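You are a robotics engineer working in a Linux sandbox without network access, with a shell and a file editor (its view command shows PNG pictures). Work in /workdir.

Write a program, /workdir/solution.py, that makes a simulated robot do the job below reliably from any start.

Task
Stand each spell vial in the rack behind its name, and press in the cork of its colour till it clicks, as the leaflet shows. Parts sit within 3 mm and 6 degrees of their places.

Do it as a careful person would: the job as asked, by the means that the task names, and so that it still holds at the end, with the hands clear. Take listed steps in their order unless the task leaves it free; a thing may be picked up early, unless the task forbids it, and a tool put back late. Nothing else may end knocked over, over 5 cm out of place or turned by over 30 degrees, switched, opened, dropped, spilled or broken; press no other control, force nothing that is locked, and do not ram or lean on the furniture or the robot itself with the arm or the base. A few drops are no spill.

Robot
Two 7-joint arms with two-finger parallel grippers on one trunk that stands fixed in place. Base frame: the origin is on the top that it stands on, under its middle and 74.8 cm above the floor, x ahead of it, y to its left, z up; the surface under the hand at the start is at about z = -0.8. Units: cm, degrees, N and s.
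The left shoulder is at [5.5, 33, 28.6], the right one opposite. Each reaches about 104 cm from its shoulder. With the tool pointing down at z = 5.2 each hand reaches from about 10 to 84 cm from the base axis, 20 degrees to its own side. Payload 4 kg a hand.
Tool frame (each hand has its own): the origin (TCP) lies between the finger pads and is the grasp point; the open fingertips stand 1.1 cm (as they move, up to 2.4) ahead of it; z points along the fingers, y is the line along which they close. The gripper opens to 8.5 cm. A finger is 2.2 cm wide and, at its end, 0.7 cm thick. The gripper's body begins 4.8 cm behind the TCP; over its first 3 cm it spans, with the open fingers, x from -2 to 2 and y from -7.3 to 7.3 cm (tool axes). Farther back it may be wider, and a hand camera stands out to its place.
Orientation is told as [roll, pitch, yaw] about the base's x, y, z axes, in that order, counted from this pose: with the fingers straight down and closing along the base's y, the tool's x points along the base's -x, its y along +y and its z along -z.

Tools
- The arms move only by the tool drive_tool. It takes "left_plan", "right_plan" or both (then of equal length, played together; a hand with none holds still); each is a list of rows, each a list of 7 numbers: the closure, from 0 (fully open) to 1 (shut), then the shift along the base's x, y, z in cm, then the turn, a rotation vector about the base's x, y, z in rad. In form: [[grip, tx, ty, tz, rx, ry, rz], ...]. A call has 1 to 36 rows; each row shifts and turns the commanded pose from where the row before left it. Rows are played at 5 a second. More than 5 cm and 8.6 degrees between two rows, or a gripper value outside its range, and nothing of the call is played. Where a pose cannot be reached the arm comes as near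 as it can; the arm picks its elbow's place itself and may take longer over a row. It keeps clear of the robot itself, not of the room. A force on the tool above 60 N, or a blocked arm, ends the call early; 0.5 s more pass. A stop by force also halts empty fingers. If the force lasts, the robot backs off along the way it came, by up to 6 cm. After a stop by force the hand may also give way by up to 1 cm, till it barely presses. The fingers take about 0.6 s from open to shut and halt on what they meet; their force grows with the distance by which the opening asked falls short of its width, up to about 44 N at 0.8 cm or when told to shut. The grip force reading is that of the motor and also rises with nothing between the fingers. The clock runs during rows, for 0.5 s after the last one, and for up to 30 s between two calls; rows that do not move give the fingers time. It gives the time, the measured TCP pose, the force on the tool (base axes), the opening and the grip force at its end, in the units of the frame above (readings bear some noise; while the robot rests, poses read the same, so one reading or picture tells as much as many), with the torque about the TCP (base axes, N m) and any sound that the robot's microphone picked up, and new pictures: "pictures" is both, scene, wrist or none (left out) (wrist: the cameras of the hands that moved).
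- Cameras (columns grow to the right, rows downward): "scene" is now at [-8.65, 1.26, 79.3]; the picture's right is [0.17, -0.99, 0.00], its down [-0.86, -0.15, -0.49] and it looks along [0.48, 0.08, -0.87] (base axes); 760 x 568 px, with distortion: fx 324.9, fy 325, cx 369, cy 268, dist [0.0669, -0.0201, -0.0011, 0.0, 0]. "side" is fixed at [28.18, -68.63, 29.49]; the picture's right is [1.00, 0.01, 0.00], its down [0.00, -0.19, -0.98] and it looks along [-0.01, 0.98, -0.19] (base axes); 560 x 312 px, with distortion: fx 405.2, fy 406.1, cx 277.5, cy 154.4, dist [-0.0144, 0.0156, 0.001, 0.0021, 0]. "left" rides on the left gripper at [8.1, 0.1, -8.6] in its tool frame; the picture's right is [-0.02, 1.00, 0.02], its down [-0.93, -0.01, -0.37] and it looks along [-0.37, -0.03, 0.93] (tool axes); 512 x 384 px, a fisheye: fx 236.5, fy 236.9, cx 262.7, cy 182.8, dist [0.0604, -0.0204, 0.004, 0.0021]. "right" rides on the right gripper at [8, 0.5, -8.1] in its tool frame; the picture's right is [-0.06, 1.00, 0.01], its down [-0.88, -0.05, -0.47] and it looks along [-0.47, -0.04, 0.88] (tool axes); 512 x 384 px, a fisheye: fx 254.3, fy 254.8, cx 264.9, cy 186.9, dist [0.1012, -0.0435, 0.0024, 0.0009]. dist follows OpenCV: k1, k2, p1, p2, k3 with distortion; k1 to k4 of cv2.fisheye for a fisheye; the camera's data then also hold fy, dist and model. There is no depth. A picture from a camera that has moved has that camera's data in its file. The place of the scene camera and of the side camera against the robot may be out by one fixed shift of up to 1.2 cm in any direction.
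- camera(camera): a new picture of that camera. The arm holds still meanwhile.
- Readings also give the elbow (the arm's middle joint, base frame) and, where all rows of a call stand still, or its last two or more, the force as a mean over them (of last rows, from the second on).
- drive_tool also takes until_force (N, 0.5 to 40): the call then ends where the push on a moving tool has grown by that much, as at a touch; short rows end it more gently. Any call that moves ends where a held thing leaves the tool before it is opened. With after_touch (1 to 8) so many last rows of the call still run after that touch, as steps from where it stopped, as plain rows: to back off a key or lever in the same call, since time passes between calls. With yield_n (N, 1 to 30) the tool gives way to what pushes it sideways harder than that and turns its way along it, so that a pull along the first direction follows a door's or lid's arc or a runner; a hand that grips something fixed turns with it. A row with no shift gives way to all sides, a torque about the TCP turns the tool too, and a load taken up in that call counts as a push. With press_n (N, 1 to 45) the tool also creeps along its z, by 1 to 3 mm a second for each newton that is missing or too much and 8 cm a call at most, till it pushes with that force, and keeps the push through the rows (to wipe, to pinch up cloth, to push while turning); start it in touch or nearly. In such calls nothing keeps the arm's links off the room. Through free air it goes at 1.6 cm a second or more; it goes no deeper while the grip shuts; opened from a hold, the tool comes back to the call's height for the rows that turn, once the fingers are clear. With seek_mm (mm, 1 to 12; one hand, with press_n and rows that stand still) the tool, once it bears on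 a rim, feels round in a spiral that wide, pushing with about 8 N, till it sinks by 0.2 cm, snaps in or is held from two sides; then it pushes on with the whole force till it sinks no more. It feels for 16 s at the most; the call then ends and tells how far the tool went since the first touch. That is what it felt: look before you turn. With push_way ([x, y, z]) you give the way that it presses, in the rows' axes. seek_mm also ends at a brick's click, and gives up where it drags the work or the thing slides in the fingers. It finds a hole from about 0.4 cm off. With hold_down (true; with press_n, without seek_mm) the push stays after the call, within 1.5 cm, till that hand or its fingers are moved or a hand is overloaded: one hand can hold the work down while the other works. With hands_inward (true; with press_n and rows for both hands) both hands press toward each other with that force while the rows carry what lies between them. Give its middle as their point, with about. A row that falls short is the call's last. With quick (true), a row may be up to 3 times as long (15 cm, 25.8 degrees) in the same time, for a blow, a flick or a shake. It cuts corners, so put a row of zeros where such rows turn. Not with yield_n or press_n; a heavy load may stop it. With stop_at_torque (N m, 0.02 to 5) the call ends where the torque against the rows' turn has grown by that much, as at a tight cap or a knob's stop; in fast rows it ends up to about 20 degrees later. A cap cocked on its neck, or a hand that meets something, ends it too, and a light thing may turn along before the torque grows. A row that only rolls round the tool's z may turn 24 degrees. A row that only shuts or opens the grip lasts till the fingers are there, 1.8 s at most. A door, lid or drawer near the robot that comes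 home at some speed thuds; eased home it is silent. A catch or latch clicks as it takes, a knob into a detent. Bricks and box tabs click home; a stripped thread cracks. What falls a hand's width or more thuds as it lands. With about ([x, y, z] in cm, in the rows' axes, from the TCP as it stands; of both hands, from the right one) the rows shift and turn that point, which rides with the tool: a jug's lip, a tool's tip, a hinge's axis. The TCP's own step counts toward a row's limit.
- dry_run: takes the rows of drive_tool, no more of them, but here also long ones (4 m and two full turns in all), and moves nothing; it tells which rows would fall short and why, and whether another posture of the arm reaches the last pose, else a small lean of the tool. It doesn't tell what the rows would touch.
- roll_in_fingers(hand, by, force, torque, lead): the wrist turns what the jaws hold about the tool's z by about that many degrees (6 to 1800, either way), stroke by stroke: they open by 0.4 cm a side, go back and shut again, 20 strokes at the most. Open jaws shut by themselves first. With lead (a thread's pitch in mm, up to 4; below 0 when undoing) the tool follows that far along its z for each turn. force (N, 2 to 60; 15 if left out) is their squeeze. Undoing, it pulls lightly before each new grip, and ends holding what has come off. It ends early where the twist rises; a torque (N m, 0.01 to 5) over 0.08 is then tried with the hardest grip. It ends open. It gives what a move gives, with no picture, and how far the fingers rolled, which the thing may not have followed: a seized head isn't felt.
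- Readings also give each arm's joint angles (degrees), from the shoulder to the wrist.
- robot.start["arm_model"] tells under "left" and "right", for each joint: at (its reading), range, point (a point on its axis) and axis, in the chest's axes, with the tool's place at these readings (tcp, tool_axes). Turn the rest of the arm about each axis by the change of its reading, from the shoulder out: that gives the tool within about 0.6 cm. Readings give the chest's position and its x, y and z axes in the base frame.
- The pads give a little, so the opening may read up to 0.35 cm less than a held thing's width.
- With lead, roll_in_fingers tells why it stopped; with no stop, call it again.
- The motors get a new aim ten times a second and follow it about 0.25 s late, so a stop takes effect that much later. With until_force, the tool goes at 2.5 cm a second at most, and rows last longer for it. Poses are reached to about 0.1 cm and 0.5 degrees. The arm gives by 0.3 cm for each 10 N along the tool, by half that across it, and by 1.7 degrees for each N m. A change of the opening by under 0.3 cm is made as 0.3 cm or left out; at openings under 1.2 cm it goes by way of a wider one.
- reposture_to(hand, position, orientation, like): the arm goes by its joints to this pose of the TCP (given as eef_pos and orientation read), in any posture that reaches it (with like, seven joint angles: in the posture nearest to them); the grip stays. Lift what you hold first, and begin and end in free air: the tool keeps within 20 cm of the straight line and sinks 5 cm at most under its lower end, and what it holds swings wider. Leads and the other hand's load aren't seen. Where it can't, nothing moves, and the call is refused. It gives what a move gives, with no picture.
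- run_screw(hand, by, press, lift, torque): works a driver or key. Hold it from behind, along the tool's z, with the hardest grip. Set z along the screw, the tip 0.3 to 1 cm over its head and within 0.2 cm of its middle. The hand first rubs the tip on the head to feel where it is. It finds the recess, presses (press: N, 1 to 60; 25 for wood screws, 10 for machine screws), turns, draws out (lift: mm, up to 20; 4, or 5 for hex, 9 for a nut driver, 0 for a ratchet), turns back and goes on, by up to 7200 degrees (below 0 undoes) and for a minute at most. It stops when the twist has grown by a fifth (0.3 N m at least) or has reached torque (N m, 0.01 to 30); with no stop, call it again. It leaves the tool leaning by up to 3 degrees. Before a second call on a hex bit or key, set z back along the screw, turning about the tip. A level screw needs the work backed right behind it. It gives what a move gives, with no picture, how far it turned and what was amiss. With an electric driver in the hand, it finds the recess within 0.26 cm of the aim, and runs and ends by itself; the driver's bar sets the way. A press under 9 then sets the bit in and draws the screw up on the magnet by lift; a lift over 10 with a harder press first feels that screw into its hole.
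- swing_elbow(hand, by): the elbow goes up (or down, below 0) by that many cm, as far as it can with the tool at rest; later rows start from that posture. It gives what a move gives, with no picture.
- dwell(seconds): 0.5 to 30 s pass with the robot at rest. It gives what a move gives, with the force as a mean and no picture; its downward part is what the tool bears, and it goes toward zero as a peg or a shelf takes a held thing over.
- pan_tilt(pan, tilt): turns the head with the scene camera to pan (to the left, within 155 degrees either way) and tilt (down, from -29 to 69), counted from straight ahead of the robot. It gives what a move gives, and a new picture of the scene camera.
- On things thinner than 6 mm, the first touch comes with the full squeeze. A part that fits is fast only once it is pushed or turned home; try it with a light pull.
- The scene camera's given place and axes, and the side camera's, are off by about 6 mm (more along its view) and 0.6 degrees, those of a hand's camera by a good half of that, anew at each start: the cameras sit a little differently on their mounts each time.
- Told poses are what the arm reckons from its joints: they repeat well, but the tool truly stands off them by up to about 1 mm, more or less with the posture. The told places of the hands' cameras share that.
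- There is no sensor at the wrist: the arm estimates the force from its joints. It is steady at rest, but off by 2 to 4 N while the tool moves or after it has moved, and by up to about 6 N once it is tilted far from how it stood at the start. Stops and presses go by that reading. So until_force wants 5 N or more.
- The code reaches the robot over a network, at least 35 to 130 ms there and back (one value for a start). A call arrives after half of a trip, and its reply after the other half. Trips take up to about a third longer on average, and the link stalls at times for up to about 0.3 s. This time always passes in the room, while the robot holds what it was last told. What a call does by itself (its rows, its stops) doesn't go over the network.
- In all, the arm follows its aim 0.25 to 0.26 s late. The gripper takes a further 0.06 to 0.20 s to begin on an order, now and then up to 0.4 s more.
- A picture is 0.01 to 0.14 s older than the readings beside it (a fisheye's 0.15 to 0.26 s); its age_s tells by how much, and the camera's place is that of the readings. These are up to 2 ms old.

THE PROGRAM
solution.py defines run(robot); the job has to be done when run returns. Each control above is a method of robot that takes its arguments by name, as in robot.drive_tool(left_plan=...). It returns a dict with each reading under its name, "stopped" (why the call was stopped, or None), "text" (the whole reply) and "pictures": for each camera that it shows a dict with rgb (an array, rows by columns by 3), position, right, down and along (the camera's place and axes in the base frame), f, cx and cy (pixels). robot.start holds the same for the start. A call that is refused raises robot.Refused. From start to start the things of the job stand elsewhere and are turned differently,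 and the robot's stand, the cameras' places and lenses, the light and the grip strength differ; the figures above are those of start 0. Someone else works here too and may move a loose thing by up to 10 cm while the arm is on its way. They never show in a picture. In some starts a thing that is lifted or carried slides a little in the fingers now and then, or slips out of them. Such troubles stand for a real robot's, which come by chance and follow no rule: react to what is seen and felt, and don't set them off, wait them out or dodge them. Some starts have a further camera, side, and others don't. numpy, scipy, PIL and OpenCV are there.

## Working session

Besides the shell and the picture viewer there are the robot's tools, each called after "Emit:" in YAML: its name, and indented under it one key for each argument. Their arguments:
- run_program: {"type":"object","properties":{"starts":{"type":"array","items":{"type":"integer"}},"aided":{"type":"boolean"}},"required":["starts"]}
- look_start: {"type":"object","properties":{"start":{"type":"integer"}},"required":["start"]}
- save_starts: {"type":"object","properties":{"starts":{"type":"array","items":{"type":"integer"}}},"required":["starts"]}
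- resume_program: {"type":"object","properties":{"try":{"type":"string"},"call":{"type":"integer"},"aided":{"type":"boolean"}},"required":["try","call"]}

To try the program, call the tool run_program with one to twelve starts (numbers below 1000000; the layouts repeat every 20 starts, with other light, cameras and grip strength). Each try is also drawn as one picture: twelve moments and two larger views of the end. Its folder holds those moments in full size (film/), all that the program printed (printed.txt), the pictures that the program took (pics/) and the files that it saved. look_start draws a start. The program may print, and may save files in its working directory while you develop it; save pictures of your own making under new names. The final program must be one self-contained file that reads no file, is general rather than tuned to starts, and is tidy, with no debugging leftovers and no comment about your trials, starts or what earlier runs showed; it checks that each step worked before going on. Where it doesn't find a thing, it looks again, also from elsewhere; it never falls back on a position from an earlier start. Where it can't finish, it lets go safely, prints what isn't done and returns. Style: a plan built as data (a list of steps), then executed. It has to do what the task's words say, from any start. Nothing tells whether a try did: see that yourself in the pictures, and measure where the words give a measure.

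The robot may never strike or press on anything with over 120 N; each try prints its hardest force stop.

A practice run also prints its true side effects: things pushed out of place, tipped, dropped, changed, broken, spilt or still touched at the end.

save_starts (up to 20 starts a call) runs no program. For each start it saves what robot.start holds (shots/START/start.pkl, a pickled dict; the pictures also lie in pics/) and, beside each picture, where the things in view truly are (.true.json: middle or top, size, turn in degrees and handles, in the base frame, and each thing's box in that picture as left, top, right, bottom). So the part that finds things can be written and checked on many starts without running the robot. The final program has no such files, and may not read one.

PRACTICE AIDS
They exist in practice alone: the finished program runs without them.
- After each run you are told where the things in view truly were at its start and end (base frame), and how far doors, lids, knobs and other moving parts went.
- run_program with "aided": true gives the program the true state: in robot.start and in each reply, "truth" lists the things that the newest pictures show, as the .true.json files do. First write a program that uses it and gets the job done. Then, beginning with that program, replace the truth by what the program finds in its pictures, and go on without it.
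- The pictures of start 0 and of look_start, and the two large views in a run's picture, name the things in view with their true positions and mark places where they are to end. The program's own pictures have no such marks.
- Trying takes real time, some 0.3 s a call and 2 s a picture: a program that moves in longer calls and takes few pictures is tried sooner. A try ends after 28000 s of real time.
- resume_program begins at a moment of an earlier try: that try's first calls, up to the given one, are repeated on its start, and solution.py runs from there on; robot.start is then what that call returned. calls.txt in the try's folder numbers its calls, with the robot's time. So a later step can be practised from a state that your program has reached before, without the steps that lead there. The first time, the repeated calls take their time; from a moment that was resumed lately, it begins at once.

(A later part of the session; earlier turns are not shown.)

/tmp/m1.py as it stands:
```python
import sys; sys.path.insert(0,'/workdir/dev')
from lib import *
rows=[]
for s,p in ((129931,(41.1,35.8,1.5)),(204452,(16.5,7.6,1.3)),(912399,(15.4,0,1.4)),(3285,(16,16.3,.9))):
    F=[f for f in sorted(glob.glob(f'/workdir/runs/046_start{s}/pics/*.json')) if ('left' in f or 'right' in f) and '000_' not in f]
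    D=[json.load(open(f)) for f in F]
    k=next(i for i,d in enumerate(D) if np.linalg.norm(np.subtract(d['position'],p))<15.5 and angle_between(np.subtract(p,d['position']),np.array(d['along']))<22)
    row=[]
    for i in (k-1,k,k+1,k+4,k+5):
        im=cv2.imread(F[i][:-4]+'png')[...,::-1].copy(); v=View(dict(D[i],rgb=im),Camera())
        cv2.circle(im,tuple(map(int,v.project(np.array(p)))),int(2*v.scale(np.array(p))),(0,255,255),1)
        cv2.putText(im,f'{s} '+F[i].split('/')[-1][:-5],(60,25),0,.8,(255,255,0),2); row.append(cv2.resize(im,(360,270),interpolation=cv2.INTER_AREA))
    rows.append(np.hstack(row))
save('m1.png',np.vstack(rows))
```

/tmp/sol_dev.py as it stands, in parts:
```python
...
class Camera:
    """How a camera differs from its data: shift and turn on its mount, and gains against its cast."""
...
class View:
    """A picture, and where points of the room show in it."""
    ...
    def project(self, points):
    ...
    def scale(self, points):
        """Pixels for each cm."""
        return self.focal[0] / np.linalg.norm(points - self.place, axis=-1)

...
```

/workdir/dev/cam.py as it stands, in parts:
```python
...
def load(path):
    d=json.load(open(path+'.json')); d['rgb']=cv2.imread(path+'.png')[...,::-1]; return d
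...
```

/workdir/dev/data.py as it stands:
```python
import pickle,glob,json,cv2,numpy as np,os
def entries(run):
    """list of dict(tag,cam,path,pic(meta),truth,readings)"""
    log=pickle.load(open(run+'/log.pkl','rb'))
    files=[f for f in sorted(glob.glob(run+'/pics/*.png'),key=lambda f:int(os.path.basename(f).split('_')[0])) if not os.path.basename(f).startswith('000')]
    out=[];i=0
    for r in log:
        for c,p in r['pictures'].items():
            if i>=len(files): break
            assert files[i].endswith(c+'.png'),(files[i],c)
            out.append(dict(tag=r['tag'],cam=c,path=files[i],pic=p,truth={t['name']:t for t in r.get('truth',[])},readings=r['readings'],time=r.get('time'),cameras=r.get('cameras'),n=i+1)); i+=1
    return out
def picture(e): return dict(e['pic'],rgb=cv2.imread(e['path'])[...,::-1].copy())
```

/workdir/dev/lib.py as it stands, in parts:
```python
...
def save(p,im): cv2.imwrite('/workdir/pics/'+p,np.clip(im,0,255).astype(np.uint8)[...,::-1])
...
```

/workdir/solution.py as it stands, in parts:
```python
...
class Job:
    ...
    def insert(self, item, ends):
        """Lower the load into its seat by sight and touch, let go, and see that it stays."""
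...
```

View /workdir/pics/m2.png

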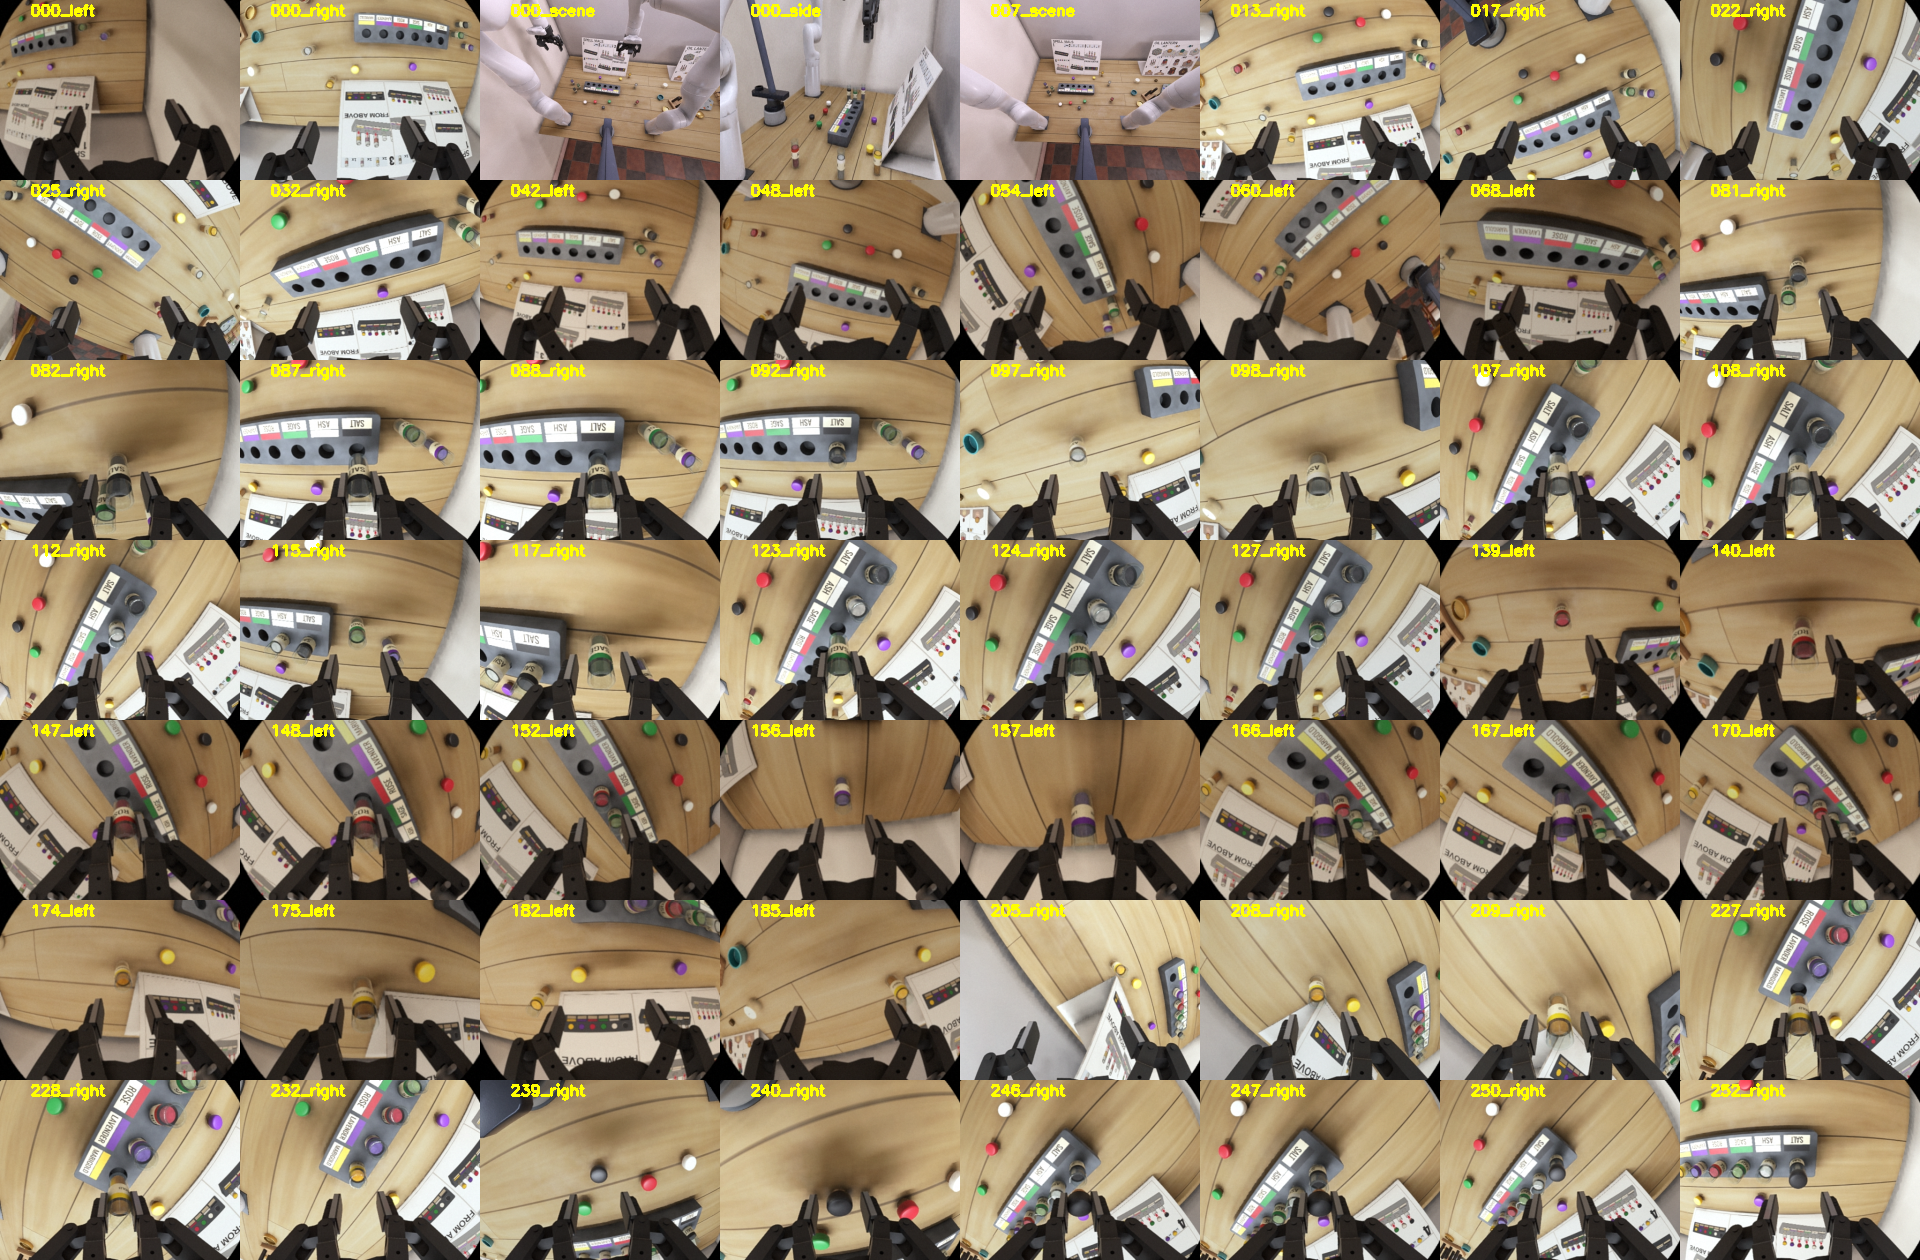

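```bash
cd /workdir && sed -n 1,40p solution.py; ls pics | grep -i -E "leaf|lab" | head
```

```text
"""Stand six spell vials in their rack and press in their corks. Units: cm, degrees, N."""
import copy
import functools
import itertools
from collections import defaultdict, namedtuple
from contextlib import suppress
from dataclasses import dataclass, field, replace

import cv2
import numpy as np
from scipy.optimize import least_squares, linear_sum_assignment
from scipy.spatial import Delaunay, KDTree
from scipy.spatial.transform import Rotation

# ---------------------------------------------------------------- the kit

COLOUR_OF = {"salt": "black", "ash": "white", "sage": "green",
             "rose": "red", "lavender": "purple", "marigold": "yellow"}
NAMES = list(COLOUR_OF)

Item = namedtuple("Item", "name kind")
VIALS, CORKS = ([Item(name, kind) for name in NAMES] for kind in ("vial", "cork"))

# Heights count from a part's foot. Its core is the middle of its coloured band or cap.
HEIGHT = {"vial": 7.5, "cork": 2.4}
CORE = {"vial": 5.2, "cork": 1.75}
RADIUS = {"vial": 1.25, "cork": 1.3}
SINK = {"vial": 2.6, "cork": 1.1}
# The leans from upright at which a part can rest, each with the height of its core.
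RESTS = {"vial": {0: 5.2, 35: 5.0, 53: 4.1, 90: 1.25, 130: 2.45},
         "cork": {0: 1.75, 65: 1.45, 90: 1.3, 180: 0.65}}
UNPROPPED = {"vial": (0, 90), "cork": (0, 65, 90, 180)}     # those that need nothing to lean on

# The rack's frame lies in the middle of its top: u along the holes, v from the names to the holes.
RACK_HALF, RACK_HEIGHT = (16.0, 4.25), 3.6
HOLE_U, HOLE_V, HOLE_RADIUS = np.arange(-12.5, 13, 5), 1.6, 1.3
LABEL_HALF, NAME_V, PATCH_V = 2.2, (-3.7, -2.1), (-2.0, -0.9)
LEAFLET_HALF, LEAFLET_SLOPE, LEAFLET_LEAN, LEAFLET_DEPTH = 21.0, 29.7, 28.0, 19.0


leaf_final.png
```

```bash
cd /workdir && sed -e 's/for s,p in .*/for s,p in ((286044,(13.5,16.9,1.6)),(774472,(42.6,2.5,1.5))):/' -e 's/046_start/051_start/' -e "s/m1.png/m3.png/" -e 's/(k-1,k,k+1,k+4,k+5)/(1,k-1,k,k+1,k+2)/' /tmp/m1.py > /tmp/m3.py && python3 /tmp/m3.py
cat > /tmp/m4.py <<'E'
import sys; sys.path.insert(0,'/workdir/dev')
from lib import *
T=[]
for d in sorted(glob.glob('/workdir/runs/051_*')):
    F=[f for f in sorted(glob.glob(d+'/pics/*.png')) if 'left' in f or 'right' in f]
    for f in F[-2:]:
        im=cv2.resize(cv2.imread(f)[...,::-1].copy(),(330,248),interpolation=cv2.INTER_AREA)
        cv2.putText(im,d.split('start')[-1]+' '+f.split('/')[-1][:-4],(30,240),0,.55,(255,255,0),2); T.append(im)
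save('m4.png',np.vstack([np.hstack(T[i:i+6]) for i in range(0,len(T),6)]))
E
python3 /tmp/m4.py; for d in runs/051_*; do cmp $d/solution.py solution.py; done; grep -n -E "truth|open\(|imwrite|pickle|np\.load|np\.save" solution.py
```

```text
(no output)
```

View /workdir/pics/m3.png

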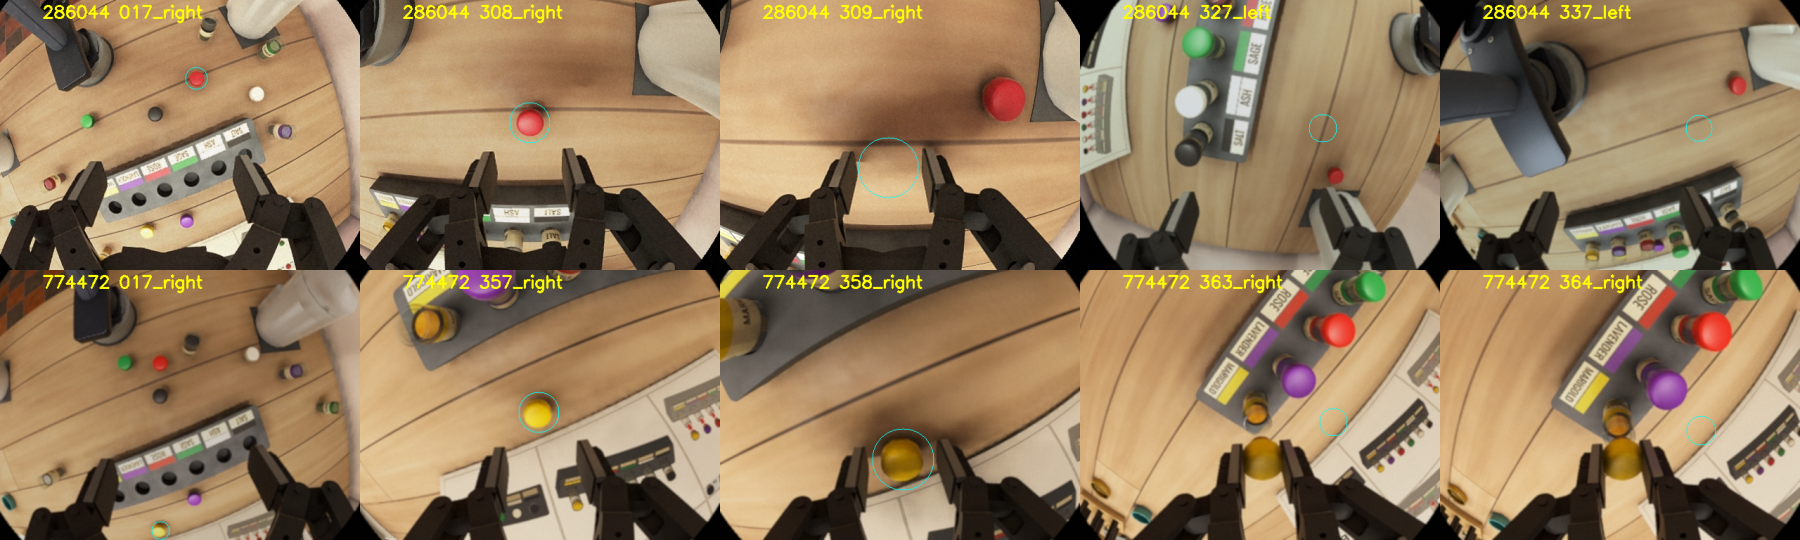

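View /workdir/pics/m4.png

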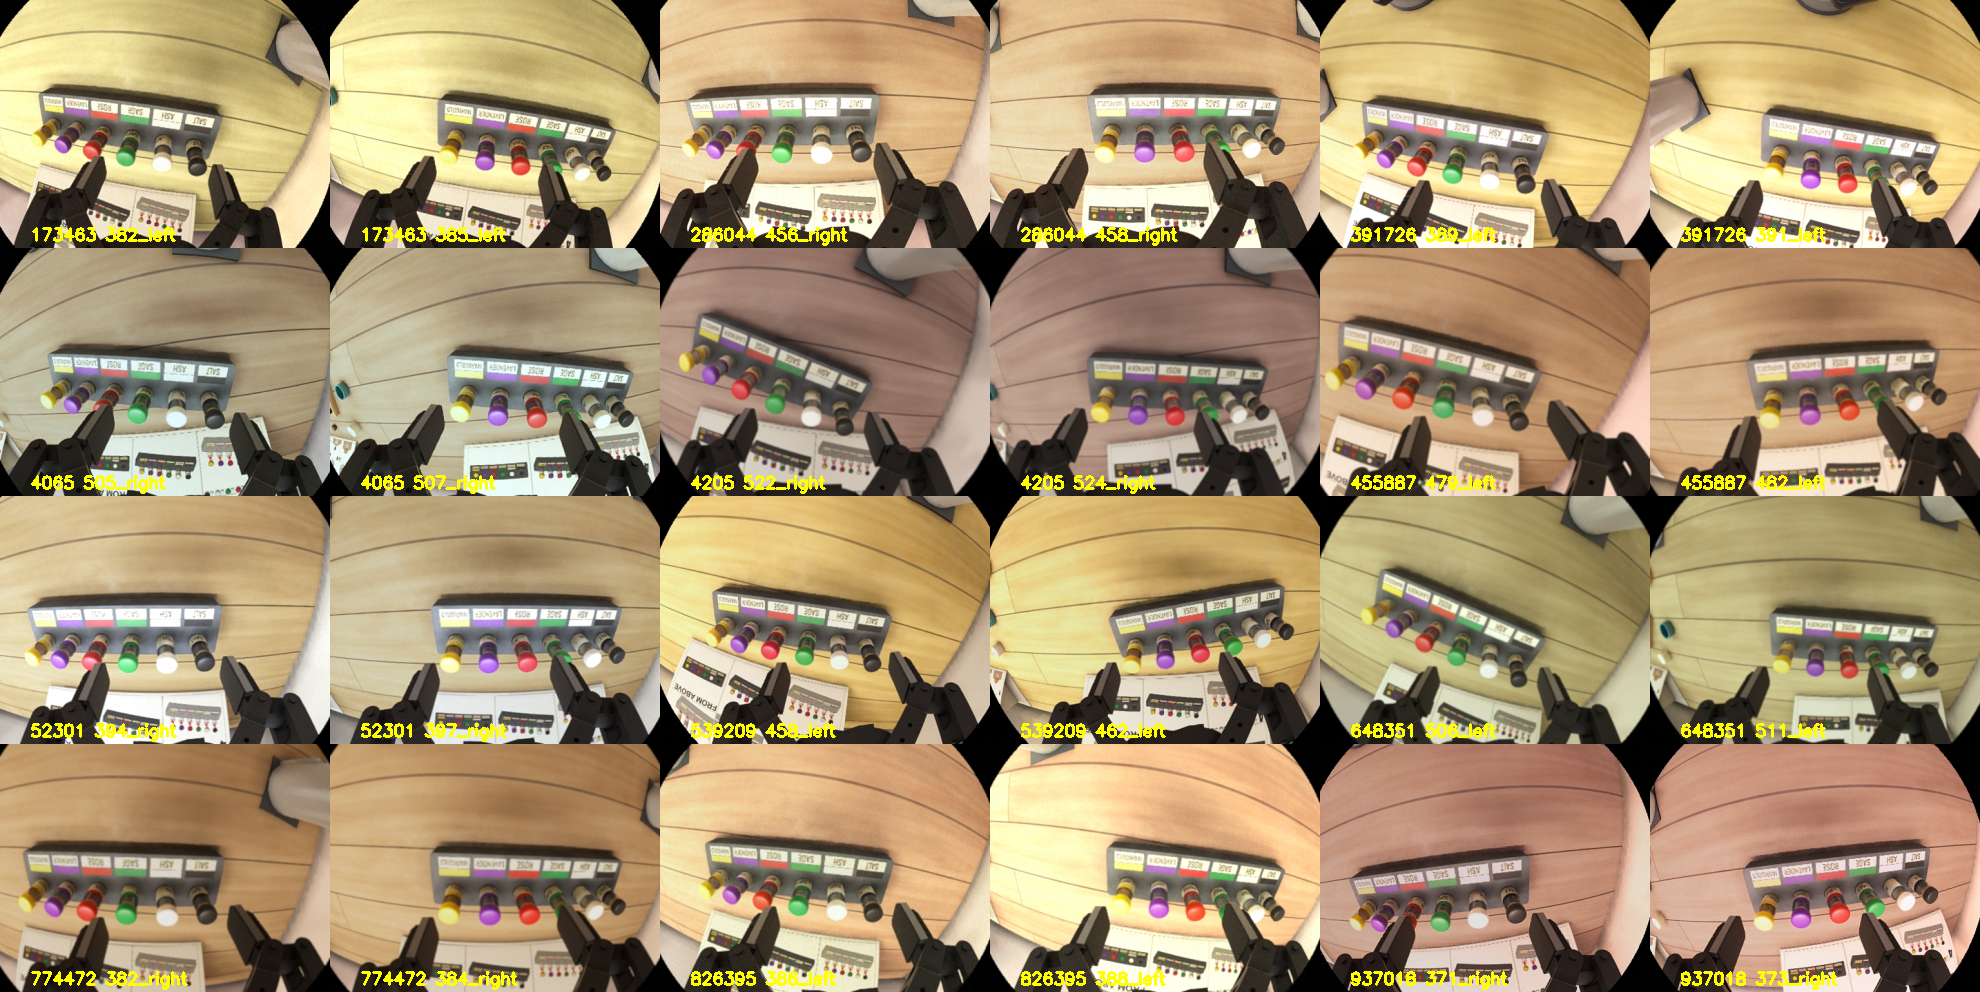

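```bash
cd /workdir && cat > /tmp/m5.py <<'E'
import sys; sys.path.insert(0,'/workdir/dev')
from lib import *
p=np.array((42.6,2.5,1.5))
F=[f for f in sorted(glob.glob('/workdir/runs/051_start774472/pics/*.json')) if ('left' in f or 'right' in f) and '000_' not in f]
N=[int(f.split('/')[-1][:3]) for f in F]
k=N.index(357)
T=[]
for i in list(range(0,10))+list(range(k-14,k+1)):
    d=json.load(open(F[i])); im=cv2.imread(F[i][:-4]+'png')[...,::-1].copy(); v=View(dict(d,rgb=im),Camera())
    cv2.circle(im,tuple(map(int,v.project(p))),max(3,int(2*v.scale(p))),(0,255,255),1)
    cv2.putText(im,F[i].split('/')[-1][:-5],(60,25),0,.8,(255,255,0),2); T.append(cv2.resize(im,(384,288),interpolation=cv2.INTER_AREA))
save('m5.png',np.vstack([np.hstack(T[i:i+5]) for i in range(0,len(T),5)]))
E
python3 /tmp/m5.py
```

```text
(no output)
```

View /workdir/pics/m5.png

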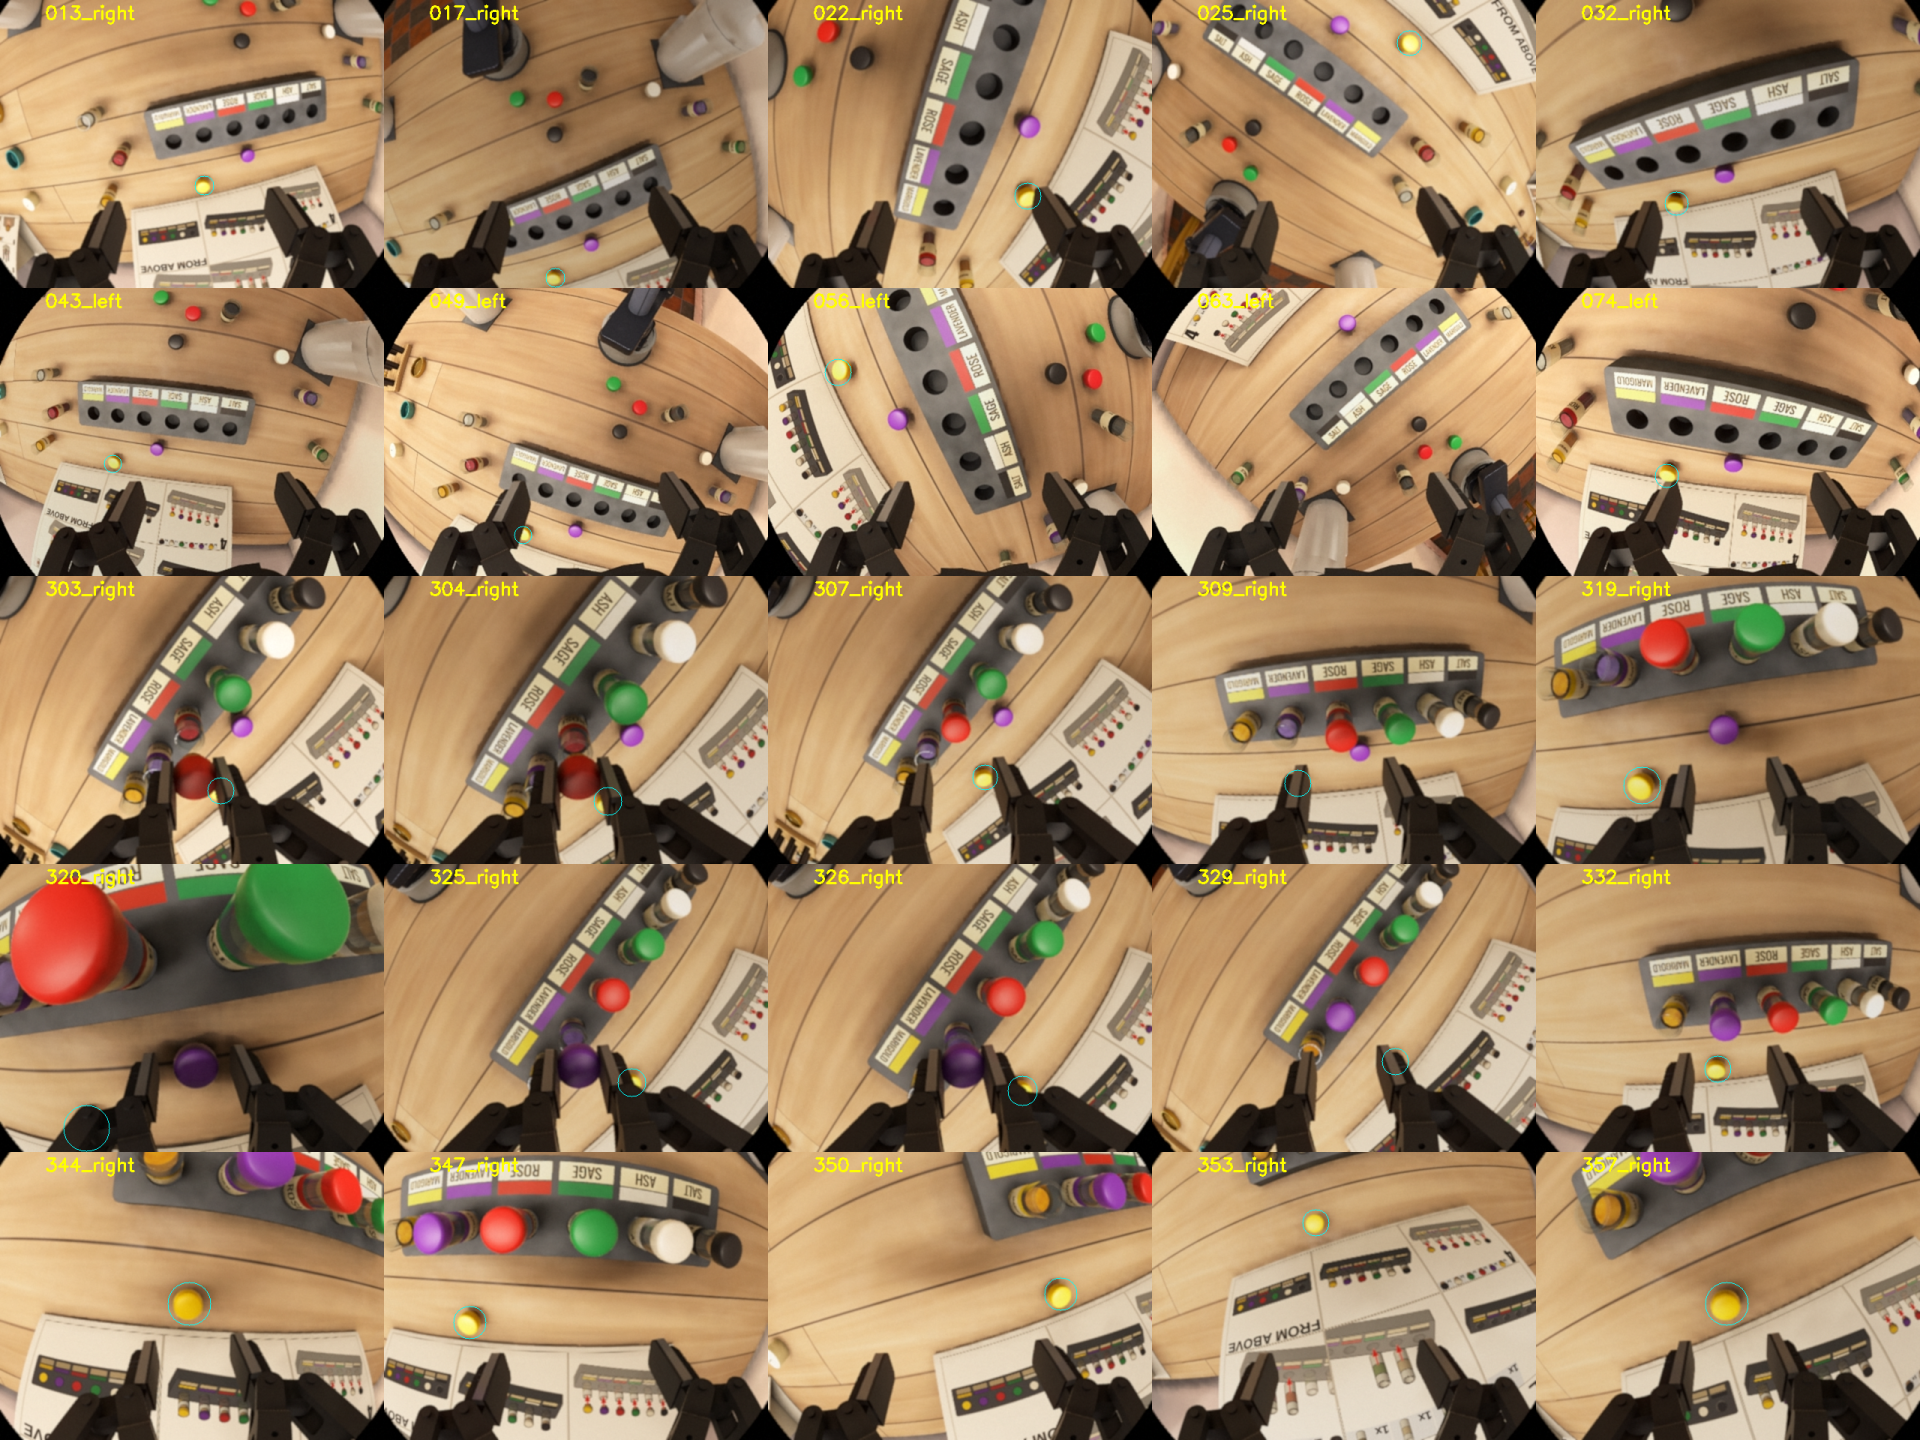

